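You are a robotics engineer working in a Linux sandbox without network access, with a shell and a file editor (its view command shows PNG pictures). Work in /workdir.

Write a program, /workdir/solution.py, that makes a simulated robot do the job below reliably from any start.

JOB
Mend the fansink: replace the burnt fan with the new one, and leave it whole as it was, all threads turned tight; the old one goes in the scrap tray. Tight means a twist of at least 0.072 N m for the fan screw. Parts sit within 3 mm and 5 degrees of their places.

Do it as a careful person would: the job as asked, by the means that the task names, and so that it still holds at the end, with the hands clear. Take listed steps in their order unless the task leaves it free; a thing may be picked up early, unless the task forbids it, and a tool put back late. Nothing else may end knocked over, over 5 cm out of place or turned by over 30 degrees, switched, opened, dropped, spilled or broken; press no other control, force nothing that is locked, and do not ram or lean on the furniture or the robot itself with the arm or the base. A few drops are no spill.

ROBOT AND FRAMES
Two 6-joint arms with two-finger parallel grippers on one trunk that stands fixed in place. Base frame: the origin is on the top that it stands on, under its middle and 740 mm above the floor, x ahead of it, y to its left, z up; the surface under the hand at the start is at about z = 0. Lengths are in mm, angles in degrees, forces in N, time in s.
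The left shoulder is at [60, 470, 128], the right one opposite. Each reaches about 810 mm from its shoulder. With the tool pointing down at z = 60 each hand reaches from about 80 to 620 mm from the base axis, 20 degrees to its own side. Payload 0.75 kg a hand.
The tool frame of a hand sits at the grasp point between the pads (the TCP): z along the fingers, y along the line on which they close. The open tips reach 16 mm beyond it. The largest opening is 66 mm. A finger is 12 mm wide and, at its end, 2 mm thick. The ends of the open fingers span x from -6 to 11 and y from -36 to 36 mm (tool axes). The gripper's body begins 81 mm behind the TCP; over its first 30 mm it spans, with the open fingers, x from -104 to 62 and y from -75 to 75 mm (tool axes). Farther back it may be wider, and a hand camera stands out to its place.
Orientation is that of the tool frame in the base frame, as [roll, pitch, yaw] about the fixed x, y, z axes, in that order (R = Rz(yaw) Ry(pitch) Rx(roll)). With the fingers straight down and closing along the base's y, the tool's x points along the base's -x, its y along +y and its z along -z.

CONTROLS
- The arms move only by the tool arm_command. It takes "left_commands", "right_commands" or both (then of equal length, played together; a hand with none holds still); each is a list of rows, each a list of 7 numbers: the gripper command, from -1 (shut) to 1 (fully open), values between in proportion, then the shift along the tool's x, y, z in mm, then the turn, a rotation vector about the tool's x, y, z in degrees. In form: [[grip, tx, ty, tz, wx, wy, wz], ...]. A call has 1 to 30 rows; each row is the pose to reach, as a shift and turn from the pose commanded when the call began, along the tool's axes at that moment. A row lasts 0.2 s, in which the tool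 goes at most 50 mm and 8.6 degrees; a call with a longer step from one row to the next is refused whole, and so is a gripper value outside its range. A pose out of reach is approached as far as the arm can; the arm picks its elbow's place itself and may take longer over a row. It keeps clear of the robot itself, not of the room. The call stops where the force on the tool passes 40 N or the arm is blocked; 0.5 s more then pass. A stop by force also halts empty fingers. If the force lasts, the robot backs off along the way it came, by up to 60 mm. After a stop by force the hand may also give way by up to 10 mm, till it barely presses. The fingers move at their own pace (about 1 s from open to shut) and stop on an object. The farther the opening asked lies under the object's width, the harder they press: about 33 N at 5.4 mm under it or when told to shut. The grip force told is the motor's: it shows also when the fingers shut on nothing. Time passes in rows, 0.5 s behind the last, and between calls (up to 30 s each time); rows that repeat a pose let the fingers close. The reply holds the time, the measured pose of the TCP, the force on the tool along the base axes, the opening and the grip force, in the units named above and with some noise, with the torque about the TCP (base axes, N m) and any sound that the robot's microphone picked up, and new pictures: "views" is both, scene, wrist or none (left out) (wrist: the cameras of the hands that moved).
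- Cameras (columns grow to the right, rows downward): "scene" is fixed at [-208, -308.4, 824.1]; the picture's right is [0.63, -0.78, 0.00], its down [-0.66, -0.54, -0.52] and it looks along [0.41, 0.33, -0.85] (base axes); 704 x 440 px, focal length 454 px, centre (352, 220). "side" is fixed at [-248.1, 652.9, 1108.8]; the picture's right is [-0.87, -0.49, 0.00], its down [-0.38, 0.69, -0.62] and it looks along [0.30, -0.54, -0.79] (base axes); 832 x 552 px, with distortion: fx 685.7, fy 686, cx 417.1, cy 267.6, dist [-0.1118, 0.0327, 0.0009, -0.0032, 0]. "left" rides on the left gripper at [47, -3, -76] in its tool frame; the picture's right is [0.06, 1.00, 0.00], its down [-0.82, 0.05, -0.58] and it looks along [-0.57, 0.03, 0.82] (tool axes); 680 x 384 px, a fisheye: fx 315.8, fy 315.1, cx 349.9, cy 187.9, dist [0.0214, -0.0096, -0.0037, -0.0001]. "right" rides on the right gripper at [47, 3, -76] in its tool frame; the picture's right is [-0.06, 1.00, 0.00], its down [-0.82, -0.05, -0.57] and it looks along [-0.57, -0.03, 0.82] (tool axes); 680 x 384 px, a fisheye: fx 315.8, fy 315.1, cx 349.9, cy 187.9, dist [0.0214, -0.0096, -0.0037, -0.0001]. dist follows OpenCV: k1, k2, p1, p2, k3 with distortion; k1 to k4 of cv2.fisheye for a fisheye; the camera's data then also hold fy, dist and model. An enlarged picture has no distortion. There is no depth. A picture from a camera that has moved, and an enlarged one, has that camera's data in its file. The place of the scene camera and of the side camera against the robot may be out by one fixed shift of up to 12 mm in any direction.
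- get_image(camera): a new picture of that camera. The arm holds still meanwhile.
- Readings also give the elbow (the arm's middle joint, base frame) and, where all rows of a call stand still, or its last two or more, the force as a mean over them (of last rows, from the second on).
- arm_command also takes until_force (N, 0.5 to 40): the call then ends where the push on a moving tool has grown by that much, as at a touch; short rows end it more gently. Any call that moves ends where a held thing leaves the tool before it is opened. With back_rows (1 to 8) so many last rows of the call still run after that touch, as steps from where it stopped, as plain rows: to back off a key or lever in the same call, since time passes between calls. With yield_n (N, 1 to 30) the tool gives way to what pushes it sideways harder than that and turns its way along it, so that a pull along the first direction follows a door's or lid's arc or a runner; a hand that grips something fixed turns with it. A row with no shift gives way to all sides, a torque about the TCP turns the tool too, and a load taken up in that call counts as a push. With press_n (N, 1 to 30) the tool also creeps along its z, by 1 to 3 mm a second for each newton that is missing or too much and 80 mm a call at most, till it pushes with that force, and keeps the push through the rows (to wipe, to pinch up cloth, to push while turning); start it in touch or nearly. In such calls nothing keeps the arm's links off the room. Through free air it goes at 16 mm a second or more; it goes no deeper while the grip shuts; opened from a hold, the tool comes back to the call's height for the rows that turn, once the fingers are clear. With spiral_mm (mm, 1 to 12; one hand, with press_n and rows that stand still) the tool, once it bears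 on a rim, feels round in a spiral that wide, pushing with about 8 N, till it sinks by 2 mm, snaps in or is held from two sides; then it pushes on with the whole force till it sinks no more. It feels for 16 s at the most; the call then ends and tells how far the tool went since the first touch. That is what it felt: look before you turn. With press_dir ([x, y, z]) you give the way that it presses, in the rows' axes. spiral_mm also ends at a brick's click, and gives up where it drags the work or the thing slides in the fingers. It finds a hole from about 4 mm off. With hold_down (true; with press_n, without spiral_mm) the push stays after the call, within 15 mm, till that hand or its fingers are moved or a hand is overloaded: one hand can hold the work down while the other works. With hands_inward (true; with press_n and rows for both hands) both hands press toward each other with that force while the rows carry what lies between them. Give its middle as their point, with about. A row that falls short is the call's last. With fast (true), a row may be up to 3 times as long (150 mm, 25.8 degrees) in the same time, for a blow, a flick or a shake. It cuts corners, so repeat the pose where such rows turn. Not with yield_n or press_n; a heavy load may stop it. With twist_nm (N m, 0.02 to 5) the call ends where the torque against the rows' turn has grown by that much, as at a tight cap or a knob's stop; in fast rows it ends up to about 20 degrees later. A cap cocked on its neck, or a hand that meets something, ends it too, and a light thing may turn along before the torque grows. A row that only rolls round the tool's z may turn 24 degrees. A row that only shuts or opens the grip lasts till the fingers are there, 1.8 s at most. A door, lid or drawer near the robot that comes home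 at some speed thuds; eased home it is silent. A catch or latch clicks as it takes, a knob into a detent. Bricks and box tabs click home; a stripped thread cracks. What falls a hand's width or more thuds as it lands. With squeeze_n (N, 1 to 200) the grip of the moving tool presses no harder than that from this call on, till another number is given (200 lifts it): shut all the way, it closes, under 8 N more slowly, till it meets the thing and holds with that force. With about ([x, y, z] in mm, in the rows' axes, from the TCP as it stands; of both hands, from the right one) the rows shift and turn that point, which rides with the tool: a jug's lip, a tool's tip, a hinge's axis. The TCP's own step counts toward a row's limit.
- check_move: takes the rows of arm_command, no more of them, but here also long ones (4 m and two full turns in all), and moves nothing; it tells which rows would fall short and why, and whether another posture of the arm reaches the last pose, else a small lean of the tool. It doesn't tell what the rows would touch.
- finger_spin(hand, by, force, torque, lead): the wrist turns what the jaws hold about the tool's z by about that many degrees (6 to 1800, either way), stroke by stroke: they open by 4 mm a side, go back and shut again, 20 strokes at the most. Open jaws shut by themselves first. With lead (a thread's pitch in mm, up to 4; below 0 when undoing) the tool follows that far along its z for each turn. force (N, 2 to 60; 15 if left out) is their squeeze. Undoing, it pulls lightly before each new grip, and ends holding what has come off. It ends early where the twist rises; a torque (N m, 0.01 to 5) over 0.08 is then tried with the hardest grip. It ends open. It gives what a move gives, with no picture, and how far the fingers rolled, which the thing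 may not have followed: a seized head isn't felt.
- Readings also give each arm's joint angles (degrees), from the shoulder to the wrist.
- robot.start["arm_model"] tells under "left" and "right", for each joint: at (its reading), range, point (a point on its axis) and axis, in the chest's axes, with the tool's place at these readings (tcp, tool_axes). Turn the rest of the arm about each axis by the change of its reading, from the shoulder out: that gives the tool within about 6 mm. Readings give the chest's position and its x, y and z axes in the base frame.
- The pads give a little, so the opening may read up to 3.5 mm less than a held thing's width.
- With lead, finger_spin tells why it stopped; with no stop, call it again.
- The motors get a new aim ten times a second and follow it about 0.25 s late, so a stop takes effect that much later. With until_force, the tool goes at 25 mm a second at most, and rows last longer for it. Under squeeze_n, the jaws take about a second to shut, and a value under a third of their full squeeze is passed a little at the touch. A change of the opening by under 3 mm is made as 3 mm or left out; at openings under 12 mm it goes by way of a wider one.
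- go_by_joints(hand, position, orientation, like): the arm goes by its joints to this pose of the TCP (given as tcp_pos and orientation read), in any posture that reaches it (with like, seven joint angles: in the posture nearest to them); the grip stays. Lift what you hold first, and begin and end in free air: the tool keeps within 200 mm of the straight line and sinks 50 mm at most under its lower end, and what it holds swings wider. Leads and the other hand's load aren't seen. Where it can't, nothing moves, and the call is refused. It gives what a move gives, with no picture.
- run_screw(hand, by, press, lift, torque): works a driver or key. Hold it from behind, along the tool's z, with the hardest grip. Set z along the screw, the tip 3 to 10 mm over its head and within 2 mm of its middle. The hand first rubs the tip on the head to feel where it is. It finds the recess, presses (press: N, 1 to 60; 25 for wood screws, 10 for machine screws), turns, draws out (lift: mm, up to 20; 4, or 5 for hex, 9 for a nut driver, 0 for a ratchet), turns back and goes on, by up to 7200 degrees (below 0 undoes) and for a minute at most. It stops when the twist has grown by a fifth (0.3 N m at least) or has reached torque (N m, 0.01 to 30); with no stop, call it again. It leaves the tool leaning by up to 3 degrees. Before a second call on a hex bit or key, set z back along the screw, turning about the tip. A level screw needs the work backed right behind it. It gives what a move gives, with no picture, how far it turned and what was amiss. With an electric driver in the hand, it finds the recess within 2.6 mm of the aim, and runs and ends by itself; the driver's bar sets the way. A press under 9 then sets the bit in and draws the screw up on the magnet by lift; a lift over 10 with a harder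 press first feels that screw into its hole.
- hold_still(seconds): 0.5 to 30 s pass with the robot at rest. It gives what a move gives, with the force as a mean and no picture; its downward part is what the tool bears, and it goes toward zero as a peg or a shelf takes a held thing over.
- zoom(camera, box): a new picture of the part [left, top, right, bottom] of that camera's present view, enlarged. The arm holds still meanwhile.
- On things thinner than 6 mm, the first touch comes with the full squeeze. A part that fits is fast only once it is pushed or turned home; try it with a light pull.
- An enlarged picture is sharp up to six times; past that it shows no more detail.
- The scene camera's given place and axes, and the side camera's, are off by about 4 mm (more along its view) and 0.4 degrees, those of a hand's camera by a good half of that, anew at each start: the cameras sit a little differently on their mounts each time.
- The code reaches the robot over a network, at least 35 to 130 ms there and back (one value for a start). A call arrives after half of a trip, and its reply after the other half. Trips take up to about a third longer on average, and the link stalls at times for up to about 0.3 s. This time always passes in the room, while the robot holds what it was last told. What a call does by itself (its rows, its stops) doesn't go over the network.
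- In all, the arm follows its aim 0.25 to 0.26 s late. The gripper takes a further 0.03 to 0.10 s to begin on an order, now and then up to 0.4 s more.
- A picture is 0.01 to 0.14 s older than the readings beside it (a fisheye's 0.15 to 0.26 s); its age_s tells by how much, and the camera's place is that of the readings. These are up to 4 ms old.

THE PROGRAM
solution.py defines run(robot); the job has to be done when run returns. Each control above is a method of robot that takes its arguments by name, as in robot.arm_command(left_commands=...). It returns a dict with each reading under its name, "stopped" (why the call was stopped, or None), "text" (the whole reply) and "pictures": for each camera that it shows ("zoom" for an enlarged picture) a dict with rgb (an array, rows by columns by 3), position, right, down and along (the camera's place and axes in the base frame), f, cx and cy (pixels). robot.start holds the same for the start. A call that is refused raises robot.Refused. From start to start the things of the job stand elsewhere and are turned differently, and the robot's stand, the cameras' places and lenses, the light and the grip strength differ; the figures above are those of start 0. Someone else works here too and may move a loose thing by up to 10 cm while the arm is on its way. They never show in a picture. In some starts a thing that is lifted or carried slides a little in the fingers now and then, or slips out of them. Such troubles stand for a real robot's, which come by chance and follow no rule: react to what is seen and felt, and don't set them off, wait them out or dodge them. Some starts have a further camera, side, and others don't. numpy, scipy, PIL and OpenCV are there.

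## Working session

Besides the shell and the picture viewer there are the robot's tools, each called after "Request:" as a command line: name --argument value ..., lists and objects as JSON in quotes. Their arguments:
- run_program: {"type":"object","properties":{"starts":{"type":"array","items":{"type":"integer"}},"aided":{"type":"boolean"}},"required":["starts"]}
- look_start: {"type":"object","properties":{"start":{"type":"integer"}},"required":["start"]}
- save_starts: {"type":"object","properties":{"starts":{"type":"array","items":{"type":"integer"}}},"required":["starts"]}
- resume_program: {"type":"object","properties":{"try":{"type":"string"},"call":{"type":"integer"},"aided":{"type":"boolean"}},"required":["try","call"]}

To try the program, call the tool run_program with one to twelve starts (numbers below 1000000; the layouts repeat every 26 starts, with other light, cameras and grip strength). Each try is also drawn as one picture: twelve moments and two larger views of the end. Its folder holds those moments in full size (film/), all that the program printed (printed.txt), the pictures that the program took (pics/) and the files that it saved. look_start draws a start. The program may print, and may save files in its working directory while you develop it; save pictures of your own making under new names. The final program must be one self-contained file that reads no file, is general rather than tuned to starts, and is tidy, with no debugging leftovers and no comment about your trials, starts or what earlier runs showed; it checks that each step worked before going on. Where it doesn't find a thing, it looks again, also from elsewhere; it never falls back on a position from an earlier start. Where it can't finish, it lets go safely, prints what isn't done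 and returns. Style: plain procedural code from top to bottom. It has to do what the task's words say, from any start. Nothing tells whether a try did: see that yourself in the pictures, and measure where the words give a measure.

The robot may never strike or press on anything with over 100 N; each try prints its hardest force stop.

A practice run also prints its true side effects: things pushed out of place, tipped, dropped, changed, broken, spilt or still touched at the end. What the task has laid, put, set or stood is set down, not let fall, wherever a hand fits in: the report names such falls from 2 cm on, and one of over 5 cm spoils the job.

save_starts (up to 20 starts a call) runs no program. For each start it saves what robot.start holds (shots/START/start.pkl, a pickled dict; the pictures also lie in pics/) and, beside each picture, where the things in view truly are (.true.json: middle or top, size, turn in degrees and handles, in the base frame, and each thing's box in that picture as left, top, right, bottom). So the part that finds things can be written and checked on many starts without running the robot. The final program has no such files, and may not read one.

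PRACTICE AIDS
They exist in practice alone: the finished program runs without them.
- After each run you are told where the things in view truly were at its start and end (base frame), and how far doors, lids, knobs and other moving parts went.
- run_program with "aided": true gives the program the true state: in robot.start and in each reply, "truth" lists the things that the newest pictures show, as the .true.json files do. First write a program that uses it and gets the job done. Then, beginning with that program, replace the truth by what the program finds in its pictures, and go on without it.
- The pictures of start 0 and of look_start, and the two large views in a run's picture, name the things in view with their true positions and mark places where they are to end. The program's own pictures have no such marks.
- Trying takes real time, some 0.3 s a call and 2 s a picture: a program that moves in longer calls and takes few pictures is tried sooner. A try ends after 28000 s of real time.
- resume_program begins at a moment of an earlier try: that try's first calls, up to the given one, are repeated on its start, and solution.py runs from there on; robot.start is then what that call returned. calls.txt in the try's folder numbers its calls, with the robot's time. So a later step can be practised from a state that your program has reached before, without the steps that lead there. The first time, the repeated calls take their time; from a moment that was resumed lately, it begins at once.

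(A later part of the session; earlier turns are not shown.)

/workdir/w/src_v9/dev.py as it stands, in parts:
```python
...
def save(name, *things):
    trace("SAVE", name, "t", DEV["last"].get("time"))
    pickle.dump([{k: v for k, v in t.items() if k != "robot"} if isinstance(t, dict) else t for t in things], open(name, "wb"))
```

```bash
cd /workdir && python3 - <<'E'
from PIL import Image, ImageDraw
rows=[(165,[252,260,265,273,338,354]),(171,[275,283,288,296,303,366]),(175,[257,306,315,321,331,379])]
W,H=330,260
im=Image.new('RGB',(W*6,H*3))
for r,(s,ns) in enumerate(rows):
    for c,n in enumerate(ns):
        p=Image.open(f'runs/080_start{s}/pics/{n:03d}_zoom.png').convert('RGB')
        p.thumbnail((W,H))
        ImageDraw.Draw(p).text((4,4),f'{s}:{n}',fill=(255,0,255))
        im.paste(p,(c*W,r*H))
im.save('w/check080.png')
E
sed -n 225,275p runs/080_start171/calls.txt | tr '\n' ';' | cut -c1-1800; grep -n "def take" -A42 solution.py | head -70
```

```text
225 304.7 s arm_command;226 305.5 s arm_command;227 306.4 s arm_command;228 307.6 s arm_command;229 308.9 s arm_command;230 309.9 s hold_still;231 310.1 s zoom;232 311.9 s arm_command;233 313.8 s arm_command;234 316.8 s arm_command;235 317.9 s hold_still;236 318.0 s zoom;237 319.9 s arm_command;238 322.7 s arm_command;239 323.9 s hold_still;240 324.0 s zoom;241 327.3 s arm_command;242 328.4 s hold_still;243 328.5 s zoom;244 330.2 s arm_command;245 332.0 s arm_command;246 333.1 s hold_still;247 333.2 s zoom;248 335.3 s arm_command;249 336.5 s arm_command;250 339.0 s arm_command;251 340.1 s hold_still;252 340.2 s zoom;253 341.4 s arm_command;254 342.5 s hold_still;255 342.6 s zoom;256 344.1 s arm_command;257 346.7 s arm_command;258 347.8 s hold_still;259 347.9 s zoom;260 350.9 s arm_command;261 352.0 s hold_still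;262 352.1 s zoom;263 353.8 s arm_command;264 355.4 s arm_command;265 356.6 s hold_still;266 356.8 s zoom;267 357.6 s arm_command;268 358.4 s arm_command;269 359.2 s arm_command;270 360.1 s arm_command;271 360.9 s arm_command;272 361.7 s arm_command;273 362.5 s arm_command;274 363.3 s arm_command;275 364.2 s arm_command;
140:def take_readings(hand, reply):
141-    name = hand["name"]
142-    R = Rotation.from_euler("xyz", reply[name + "_orientation"], degrees=True).as_matrix()
143-    read = frame(R, reply[name + "_tcp_pos"])
144-    hand["q"] = joints_for(hand, read, np.array(reply[name + "_joint angles"], float)[JOINTS])
145-    hand["width"] = reply[name + "_gripper_width"]
146-    hand["force"] = np.array(reply.get(name + "_mean force", reply[name + "_contact_force"]))
147-
148-
149-def tool(hand, q=None):
150-    """Where the tool truly is, as far as the pictures have shown."""
151-    T = forward(hand, (hand["q"] if q is None else q) + hand["offsets"])[0]
152-    return frame(turn(hand["residue"][3:]) @ T[:3, :3], T[:3, 3] + hand["residue"][:3])
153-
154-
155-def joints_to_reach(hand, goal, q):
156-    bare = frame(turn(-hand["residue"][3:]) @ goal[:3, :3], goal[:3, 3] - hand["residue"][:3])
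157-    return joints_for(hand, bare, q + hand["offsets"]) - hand["offsets"]
158-
159-
160-def anchor(hand, q, true_tool, learn=True):
161-    """Take in a measured pose of the tool at the readings q; all such sightings give the joints' offsets."""
162-    if learn:
163-        hand["sightings"].append((q, true_tool))
164-        weight = np.array([2.0, 2.0, 2.0, 4.0, 4.0, 4.0]) / np.sqrt(1 + len(hand["sightings"]) / 4)
165-        doubt = np.array([4.0, 1.5, 1.5, 2.5, 2.5, 3.0, 20.0, 20.0, 4.0])
166-        for _ in range(3):
167-            H, g = np.diag(doubt ** -2), -np.r_[hand["offsets"], 0, 0, 0] / doubt ** 2
168-            for seen_at, seen in hand["sightings"]:
169-                T, J = forward(hand, seen_at + hand["offsets"])
170-                A = np.c_[J, np.eye(6, 3)] * weight[:, None]
171-                H, g = H + A.T @ A, g + A.T @ (gap(seen, T) * weight)
172-            hand["offsets"] = hand["offsets"] + np.linalg.solve(H, g)[:6]
173-    hand["residue"] = gap(true_tool, forward(hand, q + hand["offsets"])[0])
174-
175-
176-def pointing_down(tip, facing):
177-    """The tool's pose with the fingers' ends at tip and the camera on the side `facing`."""
178-    return frame(turn([0, 0, facing]) @ np.diag([1.0, -1.0, -1.0]), tip) @ frame(p=-TIP)
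179-
180-
181-def tip_of(hand):
182-    return apply(tool(hand), TIP)
--
1136:def take(hand, part, model, extent, height, facing, play=1.5):
1137-    """Take a part by two sides. Gives the load: its model, its extent in z and its pose in the tool frame."""
1138-    (bottom, top), leans = extent, part[2, 2] < np.cos(np.radians(3))
1139-    roll(hand, OPENING)
1140-    for _ in range(3):
1141-        travel(hand, grasp_pose(part, top + 10, facing), step=20)
1142-        view = look(hand)
1143-        camera = eye(hand, view)
1144-        seen, share = part_leaning(view, camera, model, part) if leans \
1145-            else part_in(view, camera, model, part, (14, 9, 6, 4, 3, 2))
1146-        if share < 0.42:
1147-            raise Lost("a part is not where it was")
1148-        shift, part = norm(gap(seen, part)), seen if leans else levelled(seen, seen[2, 3])
1149-        if shift < 5:
1150-            break
1151-    for z, room in ((top + 6, 3.0), (height, play)):
1152-        goal = grasp_pose(part, z, facing)
1153-        settle(hand, goal, across=0.9, height=room, angle=1.0)
1154-        miss = apply(goal, TIP) - tip_of(hand)
1155-        if norm(miss[:2]) > 2.5 or abs(miss[2]) > 2 * room:
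1156-            break
1157-    else:
1158-        roll(hand, 0)
1159-    if not holds_part(hand):
1160-        roll(hand, OPENING)
1161-        rise(hand, part[2, 3] + top + 30, step=6)
```

View /workdir/w/check080.png

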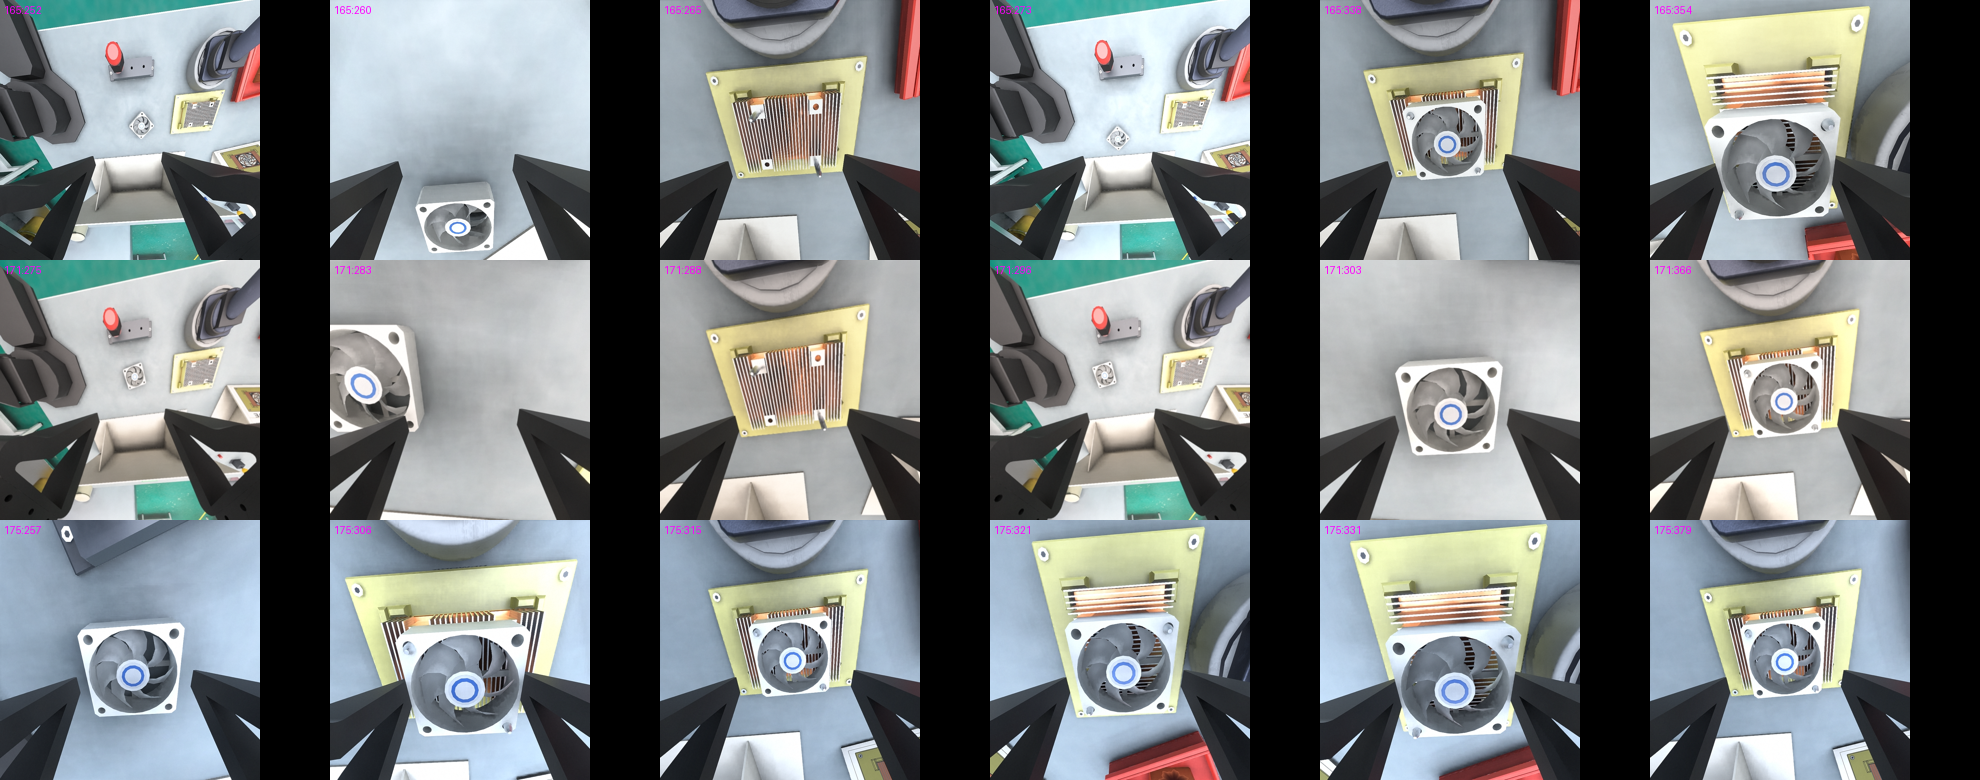

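```bash
cd /workdir && sed -n 1,560p solution.py
```

```text
"""Mend the fansink.

1. The right hand undoes the two fan screws with its fingers; they stay in their holes.
2. The left hand sets the burnt fan, with the guard and the screws on it, in the scrap tray.
3. The right hand puts the new fan on the heat sink's pins.
4. The left hand brings the guard back, with the screws hanging in it.
5. The right hand runs the screws in with its fingers.
6. The right hand tightens them with the screwdriver, and stands that in its rack again.

Things are found by fitting their edges in the hand cameras' pictures. The jig's plate
serves as the landmark that corrects the arms' readings. Lengths are in mm, angles in degrees.
"""

import cv2
import numpy as np
from scipy.spatial.transform import Rotation

inv = np.linalg.inv
norm = np.linalg.norm


class Trouble(Exception):
    """A step could not be done."""


# ---------------------------------------------------------------- poses

def frame(R=np.eye(3), p=(0, 0, 0)):
    T = np.eye(4)
    T[:3, :3], T[:3, 3] = R, p
    return T


def turn(vector):
    return Rotation.from_rotvec(vector, degrees=True).as_matrix()


def rotvec(T):
    return Rotation.from_matrix(T[:3, :3]).as_rotvec(degrees=True)


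def apply(T, points):
    return np.asarray(points, float) @ T[:3, :3].T + T[:3, 3]


def upright(x, y, z=0.0, yaw=0.0):
    return frame(turn([0, 0, yaw]), (x, y, z))


def shifted(T, by):
    return frame(T[:3, :3], T[:3, 3] + by)


def yaw_of(T):
    return float(np.degrees(np.arctan2(T[1, 0], T[0, 0])))


def levelled(T, z):
    return upright(T[0, 3], T[1, 3], z, yaw_of(T))


def squared(T):
    """A square part's pose, taken by the quarter turn that is nearest to the base's axes."""
    return T @ upright(0, 0, 0, -90 * round(yaw_of(T) / 90))


def wrap(angle, period=360.0):
    return (angle + period / 2) % period - period / 2


def gap(goal, T):
    """Shift and turn (base axes) that take the pose T to the goal."""
    return np.r_[goal[:3, 3] - T[:3, 3], rotvec(goal @ inv(T))]


# ---------------------------------------------------------------- the arms

TIP = np.array([0.0, 0.0, 16.0])       # the fingers' ends in the tool frame
OPENING = 66.0
CRUISE = 200.0                         # the tool's height on long ways
JOINTS = [0, 1, 3, 4, 5, 6]
BODY_MIDDLE, BODY_HALF = np.array([-21.0, 0.0]), np.array([83.0, 75.0])    # the gripper's body in the tool frame
BODY_CORNERS = [(x, side * y, -81) for x, y in ((-104, 45), (-60, 75), (62, 75)) for side in (-1, 1)]
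TRUNK_RADIUS = 20.0
FREE_UP_TO = 280.0                     # further ahead the leaflets stand in the gripper's way
PLAY = np.array([0.18, 0.72, 0.28, 0.16, 0.26, 0.12])   # half of each joint's dead band


def new_hand(robot, name):
    """All that is known of one arm: its model, its readings and its errors."""
    model = robot.start["arm_model"][name]
    chest = np.array(robot.start["chest position"], float)
    axes = np.array(model["axis"], float)[JOINTS]
    hand = {
        "robot": robot, "name": name, "grip": 1.0, "slack": np.zeros(6),
        "axes": axes / norm(axes, axis=1, keepdims=True),
        "points": np.array(model["point"], float)[JOINTS] + chest,
        "at": np.array(model["at"], float)[JOINTS],
        "range": np.array(model["range"], float)[JOINTS],
        "home": frame(nearest_rotation(np.array(model["tool_axes"]).T), model["tcp"] + chest),
        "offsets": np.zeros(6), "residue": np.zeros(6), "sightings": [],
    }
    hand["told_mount"] = inv(hand["home"]) @ camera_pose(robot.start["pictures"][name])
    hand["mount"] = hand["told_mount"]
    take_readings(hand, robot.start)
    return hand


def nearest_rotation(M):
    U, _, V = np.linalg.svd(M)
    return U @ V


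def camera_pose(picture):
    axes = np.array([picture["right"], picture["down"], picture["along"]]).T
    return frame(nearest_rotation(axes), picture["position"])


def forward(hand, q):
    """The tool's pose at the joint angles q, and its Jacobian (per degree)."""
    T, axes, points = np.eye(4), [], []
    for axis, point, R in zip(hand["axes"], hand["points"], turn(hand["axes"] * (q - hand["at"])[:, None])):
        axes.append(T[:3, :3] @ axis)
        points.append(apply(T, point))
        T = T @ frame(R, point - R @ point)
    T = T @ hand["home"]
    return T, np.vstack([np.radians(np.cross(axes, T[:3, 3] - points)).T, np.transpose(axes)])


def joints_for(hand, T, q):
    for _ in range(20):
        here, J = forward(hand, q)
        step = np.linalg.solve(J.T @ J + 1e-4 * np.eye(6), J.T @ gap(T, here))
        q = q + step / max(1.0, np.abs(step).max() / 20)
        if np.abs(step).max() < 1e-3:
            break
    return q


def take_readings(hand, reply):
    name = hand["name"]
    R = Rotation.from_euler("xyz", reply[name + "_orientation"], degrees=True).as_matrix()
    read = frame(R, reply[name + "_tcp_pos"])
    hand["q"] = joints_for(hand, read, np.array(reply[name + "_joint angles"], float)[JOINTS])
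    hand["width"] = reply[name + "_gripper_width"]
    hand["force"] = np.array(reply.get(name + "_mean force", reply[name + "_contact_force"]))


def tool(hand, q=None):
    """Where the tool truly is, as far as the pictures have shown."""
    T = forward(hand, (hand["q"] if q is None else q) + hand["offsets"])[0]
    return frame(turn(hand["residue"][3:]) @ T[:3, :3], T[:3, 3] + hand["residue"][:3])


def joints_to_reach(hand, goal, q):
    bare = frame(turn(-hand["residue"][3:]) @ goal[:3, :3], goal[:3, 3] - hand["residue"][:3])
    return joints_for(hand, bare, q + hand["offsets"]) - hand["offsets"]


def anchor(hand, q, true_tool, learn=True):
    """Take in a measured pose of the tool at the readings q; all such sightings give the joints' offsets."""
    if learn:
        hand["sightings"].append((q, true_tool))
        weight = np.array([2.0, 2.0, 2.0, 4.0, 4.0, 4.0]) / np.sqrt(1 + len(hand["sightings"]) / 4)
        doubt = np.array([4.0, 1.5, 1.5, 2.5, 2.5, 3.0, 20.0, 20.0, 4.0])
        for _ in range(3):
            H, g = np.diag(doubt ** -2), -np.r_[hand["offsets"], 0, 0, 0] / doubt ** 2
            for seen_at, seen in hand["sightings"]:
                T, J = forward(hand, seen_at + hand["offsets"])
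                A = np.c_[J, np.eye(6, 3)] * weight[:, None]
                H, g = H + A.T @ A, g + A.T @ (gap(seen, T) * weight)
            hand["offsets"] = hand["offsets"] + np.linalg.solve(H, g)[:6]
    hand["residue"] = gap(true_tool, forward(hand, q + hand["offsets"])[0])


def pointing_down(tip, facing):
    """The tool's pose with the fingers' ends at tip and the camera on the side `facing`."""
    return frame(turn([0, 0, facing]) @ np.diag([1.0, -1.0, -1.0]), tip) @ frame(p=-TIP)


def tip_of(hand):
    return apply(tool(hand), TIP)


def wrist_room(hand, pose):
    """How many degrees the wrist's roll stays from its stops at a pose of the tool."""
    return hand["range"][5, 1] - abs(wrap(joints_to_reach(hand, pose, hand["q"])[5]))


def room_for(pose, posts=()):
    """How far the gripper's body stays from the trunk, from upright posts (x, y, radius), the leaflets and the tray."""
    posts, corners = np.array([(0, 0, TRUNK_RADIUS), *posts]), apply(pose, BODY_CORNERS)
    level = np.c_[posts[:, :2], np.full(len(posts), corners[:, 2].mean())]
    beside = np.abs(apply(inv(pose), level)[:, :2] - BODY_MIDDLE) - BODY_HALF
    clear = norm(np.maximum(beside, 0), axis=1) + np.minimum(beside.max(1), 0) - posts[:, 2]
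    return min(*clear, FREE_UP_TO - corners[:, 0].max(), corners[:, 2].min() - TRAY_RIM)


def over(point):
    """The tool pointing down at a point, turned sideways where the leaflets leave no room."""
    return pointing_down(point, 180 if point[0] - BODY_CORNERS[0][0] < FREE_UP_TO - 15 else 265)


def path_to(hand, goal, step, q):
    """Joint angles along the straight way to the goal, with the wrist's roll kept in range."""
    start = tool(hand, q)
    for extra in (0, -360, 360):
        relative = inv(start) @ goal
        roll = np.degrees(np.arctan2(relative[1, 0] - relative[0, 1], relative[0, 0] + relative[1, 1]))
        lean = rotvec(relative[:3, :3] @ turn([0, 0, -roll]))
        roll += extra
        if abs(roll) > 350:
            continue
        shift = goal[:3, 3] - start[:3, 3]
        count = int(max(1, np.ceil(max(norm(shift) / step, np.hypot(roll, norm(lean)) / 7.0))))
        path = [q]
        for share in np.arange(1, count + 1) / count:
            R = start[:3, :3] @ turn(lean * share) @ turn([0, 0, roll * share])
            path.append(joints_to_reach(hand, frame(R, start[:3, 3] + shift * share), path[-1]))
        if abs(path[-1][5]) < hand["range"][5, 1] - 2:
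            return path[1:]
    raise Trouble("the wrist cannot turn that far")


def row(hand, T):
    return [hand["grip"], *map(float, T[:3, 3]), *map(float, rotvec(T))]


def command(hand, rows, **options):
    reply = hand["robot"].arm_command(**{hand["name"] + "_commands": rows}, **options)
    take_readings(hand, reply)
    return reply


def follow(hand, path, **options):
    """Run through joint angles, aiming past each joint's dead band. Gives why it stopped, or None."""
    for first in range(0, len(path), 30):
        part, before = path[first:first + 30], hand["q"]
        aimed = inv(forward(hand, before + hand["slack"])[0])
        rows, slack, last = [], hand["slack"], before
        for q in part:
            slack = np.clip(slack + PLAY * (q - last) / 0.06, -PLAY, PLAY) if len(path) > 1 \
                else PLAY * np.tanh((q - last) / np.where((q - last) * slack > 0, 0.04, 0.1))
            rows.append(row(hand, aimed @ forward(hand, q + slack)[0]))
            last = q
        stopped = command(hand, rows, **options)["stopped"]
        if stopped:
            hand["slack"] = np.zeros(6)
            return stopped
        moved, slack = hand["q"] - before, slack + part[-1] - hand["q"]
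        trust = 0.4 * np.clip((np.abs(moved) - 0.08) / 0.1, 0, 1)
        sliding = PLAY * np.sign(moved if len(part) < 3 else hand["q"] - part[-3])
        hand["slack"] = np.clip(slack + trust * (sliding - slack), -PLAY - 0.12, PLAY + 0.12)
    return None


def move(hand, *goals, step=35.0, **options):
    path = [hand["q"]]
    for goal in goals:
        path += path_to(hand, goal, step, path[-1])
    return follow(hand, path[1:], **options)


def rise(hand, z, step=12.0):
    """Take the fingers' ends straight up to the height z."""
    if z > tip_of(hand)[2]:
        move(hand, shifted(tool(hand), (0, 0, z - tip_of(hand)[2])), step=step)


def travel(hand, goal, step=35.0):
    """Go round the trunk to a pose, up first and down last."""
    start = tool(hand)
    z = float(np.median([start[2, 3], goal[2, 3], CRUISE]))
    a, b = complex(*start[:2, 3]), complex(*goal[:2, 3])
    middle = np.sqrt(abs(a) * abs(b)) * np.exp(0.5j * (np.angle(a) + np.angle(b)))
    way = [frame(start[:3, :3], (a.real, a.imag, z))] if z > start[2, 3] + 10 else []
    if abs(np.angle(a) - np.angle(b)) > 0.6:
        way.append(pointing_down((middle.real, middle.imag, z - TIP[2]), 180))
    if z > goal[2, 3] + 10:
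        way.append(frame(goal[:3, :3], (b.real, b.imag, z)))
    return move(hand, *way, goal, step=step)


def settle(hand, goal, point=TIP, across=0.5, height=0.6, angle=0.8, pace=3.0, tries=12):
    """Nudge the arm until a point that rides with the tool is at its place. Tells whether it got there."""
    wound = np.zeros(6)
    first = int(abs(apply(goal, point) - apply(tool(hand), point))[2] / pace)
    for attempt in range(-first, tries + 1):
        T, before = tool(hand), hand["q"]
        miss, lean = apply(goal, point) - apply(T, point), rotvec(goal @ inv(T))
        ease = 1 + max(attempt, 0) / tries
        if norm(miss[:2]) < across * ease and abs(miss[2]) < height * ease and norm(lean) < angle * ease:
            return True
        if attempt == tries:
            return False
        miss[2] = np.clip(miss[2], -pace, pace)
        J = forward(hand, before + hand["offsets"])[1]
        J[:3] += np.radians(np.cross(J[3:].T, T[:3, :3] @ point)).T
        weight = 1 / np.array([across, across, min(height, 1.0), angle, angle, angle])
        A, cost = J * weight[:, None], np.array([1.0, 0.5, 0.5, 0.3, 0.5, 0.3])
        wanted = A.T @ (np.r_[miss, lean] * weight)
        nudge = np.linalg.solve(A.T @ A + np.diag(cost), wanted)
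        if norm(lean) < angle * ease:          # reversing a joint with much play is what costs accuracy
            cost = cost + (nudge * hand["slack"] < 0) * 40 * PLAY ** 2
            nudge = np.linalg.solve(A.T @ A + np.diag(cost), wanted)
        nudge *= 0.85 / max(1.0, norm(miss) / 6, norm(lean) / 5)
        if follow(hand, [before + nudge]):
            return False
        stuck = np.abs(hand["q"] - before) < 0.3 * np.abs(nudge)
        more = np.clip(wound + 0.7 * nudge * stuck, -0.4, 0.4) - wound
        wound, hand["slack"] = wound + more, hand["slack"] - more


def roll(hand, width, by=0.0):
    """Set the fingers, then roll the wrist, with the other joints' aims in the middle of their dead bands."""
    before, others = hand["q"], np.array([1, 1, 1, 1, 1, 0])
    centred = inv(forward(hand, before + hand["slack"] * others)[0]) @ forward(hand, before)[0]
    rows = [row(hand, centred)]
    hand["grip"] = float(np.clip(2 * width / OPENING - 1, -1, 1))
    count = max(1, int(np.ceil(abs(by) / 23.5)))
    rows += [row(hand, centred @ upright(0, 0, 0, by * k / count)) for k in range(count + 1)]
    stopped = command(hand, rows)["stopped"]
    hand["slack"] = np.zeros(6) if stopped else np.clip((before - hand["q"]) * others, -PLAY, PLAY)
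    return stopped


def facing_of(hand):
    return yaw_of(tool(hand)) % 360

# ---------------------------------------------------------------- pictures and edge fitting

GREY, YELLOW, RED, BLUE = range(4)
CHANNELS = np.array([[1 / 3, 1 / 3, 1 / 3], [0.5, 0.5, -1], [1, -0.5, -0.5], [-0.7, -0.3, 1]], np.float32)
NEAR_BOX = [165, 0, 535, 200]
WIDE_BOX = [90, 0, 610, 200]
CLOSE_BOX = [305, 105, 395, 195]


def prepared(picture):
    channels = cv2.GaussianBlur(picture["rgb"].astype(np.float32) @ CHANNELS.T, (0, 0), 0.8)
    return {"rgb": picture["rgb"], "channels": channels, "f": picture["f"], "mask": None,
            "centre": np.array([picture["cx"], picture["cy"]]) - 0.5, "told": camera_pose(picture)}


def look(hand, box=NEAR_BOX):
    """An enlarged picture from the hand's camera, with the readings that belong to it."""
    take_readings(hand, hand["robot"].hold_still(seconds=0.5))
    view = prepared(hand["robot"].zoom(camera=hand["name"], box=box)["pictures"]["zoom"])
    view["q"], view["mask"] = hand["q"], finger_mask(view, hand)
    return view


def eye(hand, view):
    return tool(hand, view["q"]) @ hand["mount"]


def pixels(view, Q):
    return view["centre"] + view["f"] * Q[..., :2] / np.maximum(Q[..., 2:], 1e-3)


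def sample(image, uv):
    uv = uv.astype(np.float32)
    return cv2.remap(image, uv[..., 0], uv[..., 1], cv2.INTER_LINEAR, borderMode=cv2.BORDER_REPLICATE)


# An edge model is an array of rows: point, tangent, channel and sign. Seen from
# above, the side left of the tangent is the brighter one if the sign is 1, the
# darker one if it is -1, and either if it is 0. A part's model is a function that
# gives its edges as they show from the point `at`, in the part's own frame.

def line(a, b, channel, sign, step=2.0, trim=1.0):
    a, b = np.array(a, float), np.array(b, float)
    length = norm(b - a)
    along = np.linspace(trim, length - trim, max(2, int((length - 2 * trim) / step) + 1))
    tangent = (b - a) / length
    return np.c_[a + along[:, None] * tangent, np.tile([*tangent, channel, sign], (len(along), 1))]


def circle(x, y, z, radius, channel, sign, count=12):
    a = (np.arange(count) + 0.5) * 2 * np.pi / count
    ones = np.ones(count)
    return np.c_[x + radius * np.cos(a), y + radius * np.sin(a), z * ones,
                 -np.sin(a), np.cos(a), 0 * ones, channel * ones, sign * ones]


def sides(half_x, half_y, at):
    """The four sides of a box, anticlockwise, and whether each faces the point `at`."""
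    corners = [(half_x, -half_y), (half_x, half_y), (-half_x, half_y), (-half_x, -half_y)]
    facing = (at[0] > half_x, at[1] > half_y, at[0] < -half_x, at[1] < -half_y)
    return [(corners[k], corners[(k + 1) % 4], facing[k]) for k in range(4)]


def outline(half_x, half_y, bottom, top, at, channel, sign, step=2.0, trim=2.0):
    return np.vstack([line((*a, bottom if facing else top), (*b, bottom if facing else top), channel, sign, step, trim)
                      for a, b, facing in sides(half_x, half_y, at)])


def placed(T, edges):
    return np.c_[apply(T, edges[:, :3]), edges[:, 3:6] @ T[:3, :3].T, edges[:, 6:]]


def unhidden(edges, at, low, high, T=np.eye(4)):
    """The edges that a box (from low to high in the frame T) doesn't hide from the point `at`."""
    at = apply(inv(T), at)
    ray = apply(inv(T), edges[:, :3]) - at
    ray[np.abs(ray) < 1e-9] = 1e-9
    a, b = (np.array(low) - at) / ray, (np.array(high) - at) / ray
    enters, leaves = np.minimum(a, b).max(1), np.maximum(a, b).min(1)
    return edges[(enters > leaves) | (leaves < 0) | (enters > 1 - 0.3 / norm(ray, axis=1))]


def in_sight(view, Q):
    uv = pixels(view, Q)
    rows, columns = view["rgb"].shape[:2]
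    inside = (Q[..., 2] > 5) & (uv > 3).all(-1) & (uv < [columns - 4, rows - 4]).all(-1)
    if view["mask"] is None:
        return inside
    at = np.clip(uv, 0, [columns - 1, rows - 1]).astype(int)
    return inside & (view["mask"][at[..., 1], at[..., 0]] == 0)


def nearest_edges(view, T, edges, reach):
    """For each model point, the best step in the picture along its normal: place, normal and strength."""
    Q = apply(T, edges[:, :3])
    uv = pixels(view, Q)
    tangent = pixels(view, Q + 0.05 * edges[:, 3:6] @ T[:3, :3].T) - uv
    tangent /= norm(tangent, axis=1, keepdims=True) + 1e-12
    normal = np.c_[-tangent[:, 1], tangent[:, 0]]
    s, each = np.arange(-reach - 1.5, reach + 1.51, 0.5), np.arange(len(edges))
    across = uv[:, None] + s[None, :, None] * normal[:, None]
    profile = sum(sample(view["channels"], across + k * tangent[:, None]) for k in (-1, 0, 1))
    profile = profile[each, :, edges[:, 6].astype(int)] / 3
    step, s = profile[:, :-4] - profile[:, 4:], s[2:-2]
    step = np.where(edges[:, 7:] == 0, np.abs(step), step * edges[:, 7:])
    peak = (step[:, 1:-1] >= step[:, :-2]) & (step[:, 1:-1] > step[:, 2:])
    merit = peak * np.sqrt(np.maximum(step[:, 1:-1], 0)) * np.exp(-0.5 * (s[1:-1] / (0.8 * reach)) ** 2)
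    k = merit.argmax(1) + 1
    a, b, c = step[each, k - 1], step[each, k], step[each, k + 1]
    offset = s[k] + np.clip(0.25 * (a - c) / np.minimum(a - 2 * b + c, -1e-6), -0.5, 0.5)
    return uv + offset[:, None] * normal, normal, np.where(peak[each, k - 1], b, 0)


def fit(view, T, model, reaches=(8, 5, 3, 2, 2), stiffness=(0.01,) * 3 + (1.0,) * 3, weak=4.0):
    """Refine the pose T of a model in the camera's frame. Gives the pose and the share of edges found."""
    start, share = T, 0.0
    hold = np.array(stiffness, float)
    for reach in reaches:
        edges = model(inv(T)[:3, 3])
        edges = edges[in_sight(view, apply(T, edges[:, :3]))]
        if len(edges) < 20:
            return T, 0.0
        found, normal, strength = nearest_edges(view, T, edges, reach)
        sure = np.clip(strength / (3 * weak), 0, 1) * (strength > weak)
        for scale in (0.5, 0.5, 0.25, 0.25, 0.25):
            Q = apply(T, edges[:, :3])
            miss = ((found - pixels(view, Q)) * normal).sum(1)
            G = (np.c_[normal, -(normal * Q[:, :2]).sum(1) / Q[:, 2]] * view["f"] / Q[:, 2:]) @ T[:3, :3]
            J = np.c_[G, np.radians(np.cross(edges[:, :3], G))]
            w = sure / (1 + (miss / (reach * scale)) ** 2) ** 2
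            away = inv(start) @ T
            d = np.linalg.solve(J.T @ (J * w[:, None]) + np.diag(hold),
                                J.T @ (w * miss) - hold * np.r_[away[:3, 3], rotvec(away)])
            T = T @ frame(turn(d[3:]), d[:3])
        share = float(np.mean((sure > 0) & (np.abs(miss) < 1.0)))
    return T, share


def from_above(view, camera, z, centre, span, cell):
    """The picture laid onto the plane at height z (rows along x, columns along y), and what of it is in sight."""
    steps = np.arange(-int(span / cell), int(span / cell) + 1) * cell
    X, Y = np.meshgrid(centre[0] + steps, centre[1] + steps, indexing="ij")
    Q = apply(inv(camera), np.dstack([X, Y, np.full_like(X, z)]))
    return sample(view["channels"], pixels(view, Q)), in_sight(view, Q), X, Y


def sweep(view, camera, edges, z, centre, span, yaws, cell=1.0, keep=3, soft=3.0):
    """The likeliest places (x, y, yaw) of a flat edge model on the plane at height z."""
    size = int(norm(edges[:, :2], axis=1).max() / cell) + 2
    flat, seen, X, Y = from_above(view, camera, z, centre, span + size * cell, cell)
    flat, slopes = cv2.GaussianBlur(flat, (0, 0), 1.3), {}
    powers = np.where(edges[:, 7] == 0, 2, 1)          # squaring a direction drops its sign
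    for channel, power in set(zip(edges[:, 6].astype(int), powers)):
        along_x, along_y = np.gradient(flat[..., channel])
        slope = ((along_x + 1j * along_y) * seen / (np.hypot(along_x, along_y) + soft)) ** power
        slopes[channel, power] = np.dstack([slope.real, slope.imag]).astype(np.float32)
    scores = []
    for yaw in yaws:
        turned, score = placed(upright(0, 0, 0, yaw), edges), 0
        at = np.round(turned[:, :2] / cell).astype(int) + size
        brighter = ((1j * turned[:, 3] - turned[:, 4]) * np.where(edges[:, 7] < 0, -1, 1)) ** powers
        for (channel, power), slope in slopes.items():
            kernel = np.zeros((2 * size + 1, 2 * size + 1, 2), np.float32)
            own = (edges[:, 6] == channel) & (powers == power)
            np.add.at(kernel, (at[own, 0], at[own, 1]), np.c_[brighter.real, brighter.imag][own])
            score = score + cv2.matchTemplate(slope, kernel, cv2.TM_CCORR)
        scores.append(score)
    scores, places = np.array(scores), []
    for _ in range(keep):
        k, i, j = np.unravel_index(scores.argmax(), scores.shape)
        places.append((X[i + size, j + size], Y[i + size, j + size], yaws[k]))
        scores[max(0, k - 2):k + 3, max(0, i - 6):i + 7, max(0, j - 6):j + 7] = -np.inf
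    return places


# ---------------------------------------------------------------- the fingers in their camera

def finger_corners(width, side):
    """A finger's outline: far up its outer edge, round its end, far up its inner edge."""
    points = np.array([(13.4, 18.3, -14.0), (7.6, 4.4, 16.0), (8.4, 0.0, 16.0), (-1.3, 0.0, 16.0), (-16.7, 4.3, -24.0)])
    return (points + [0, width / 2, 0]) * [1, side, 1]


def finger_edges(width):
    edges = []
    for side in (-1, 1):
        corners = finger_corners(width, side)
        for a, b in ((0, 1), (2, 3), (3, 4)):
            edges.append(line(corners[a], corners[b], GREY, 0, 0.6 if a == 2 else 1.5, 1.2))
    return np.vstack(edges)


def finger_mask(view, hand):
    mask = np.zeros(view["rgb"].shape[:2], np.uint8)
    for side in (-1, 1):
        uv = pixels(view, apply(inv(hand["mount"]), finger_corners(hand["width"], side)))
        uv = np.vstack([[uv[0, 0] + side * 900, 2000], uv[0] + [side * 900, -30], uv, [uv[-1, 0], 2000]])
        cv2.fillPoly(mask, [np.round(uv).astype(np.int32)], 1)
    return cv2.dilate(mask, np.ones((9, 9), np.uint8))


def calibrate_mount(hand, view):
    """Find the camera's place on the hand from the open fingers' outlines."""
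    edges, bare = finger_edges(hand["width"]), dict(view, mask=None)
    fits = [fit(bare, inv(hand["told_mount"]) @ frame(p=(x, y, 0)), lambda at: edges,
                (20, 12, 7, 4, 2, 2), (0.01,) * 3 + (30.0,) * 3) for x in (-4, 0, 4) for y in (-3, 3)]
    T, share = max(fits, key=lambda f: f[1])
    if share > 0.7:
        hand["mount"] = inv(T)
    return share > 0.7


# ---------------------------------------------------------------- the parts (mm, z up from each one's underside)

HALF = 30.0                            # half the width of a fan and of the guard
HOLE = 24.5                            # their holes, from the middle lines
SINK_TOP, FAN_HEIGHT, GUARD_HEIGHT = 38.0, 25.0, 7.0
FAN_TOP = SINK_TOP + FAN_HEIGHT
GUARD_TOP = FAN_TOP + GUARD_HEIGHT
PIN_TOP = 69.0
HEAD_HEIGHT, SCREW_LENGTH = 4.0, 40.0
THREAD_TURNS, THREAD_DEPTH = 4.0, 2.8
TRAY_FLOOR, TRAY_RIM = 4.0, 35.0
HANDLE_TOP, HANDLE_RADIUS = 134.0, 15.0
DRIVER_LENGTH, HOLE_DEPTH = 130.0, 27.0
CAP = ((13.4, 117.8), (13.35, 124.4), (9.0, 130.0))    # the rings of the screwdriver's cap: radius and height
CORNERS = HOLE * np.array([(1, -1), (-1, 1), (1, 1), (-1, -1)])
FAN_MIDDLE = np.array([0.0, 0.0, FAN_HEIGHT / 2])
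ABOVE = np.array([0.0, 0.0, 1000.0])
```

```bash
cd /workdir && grep -nE "open\(|pickle|truth|imwrite|\.save|print\(|import |trial|earlier|start [0-9]|TODO|debug" solution.py; cmp solution.py w/final_v5.py && cmp solution.py runs/080_start171/solution.py && echo same
```

```text
14:import cv2
15:import numpy as np
16:from scipy.spatial.transform import Rotation
1741:        print("The fansink is mended.")
1743:        print(f"Stopped: {trouble}. Not done: {', '.join(to_do)}.")
1748:                print(f"The {hand['name']} hand could not be taken away: {trouble}.")
same
```

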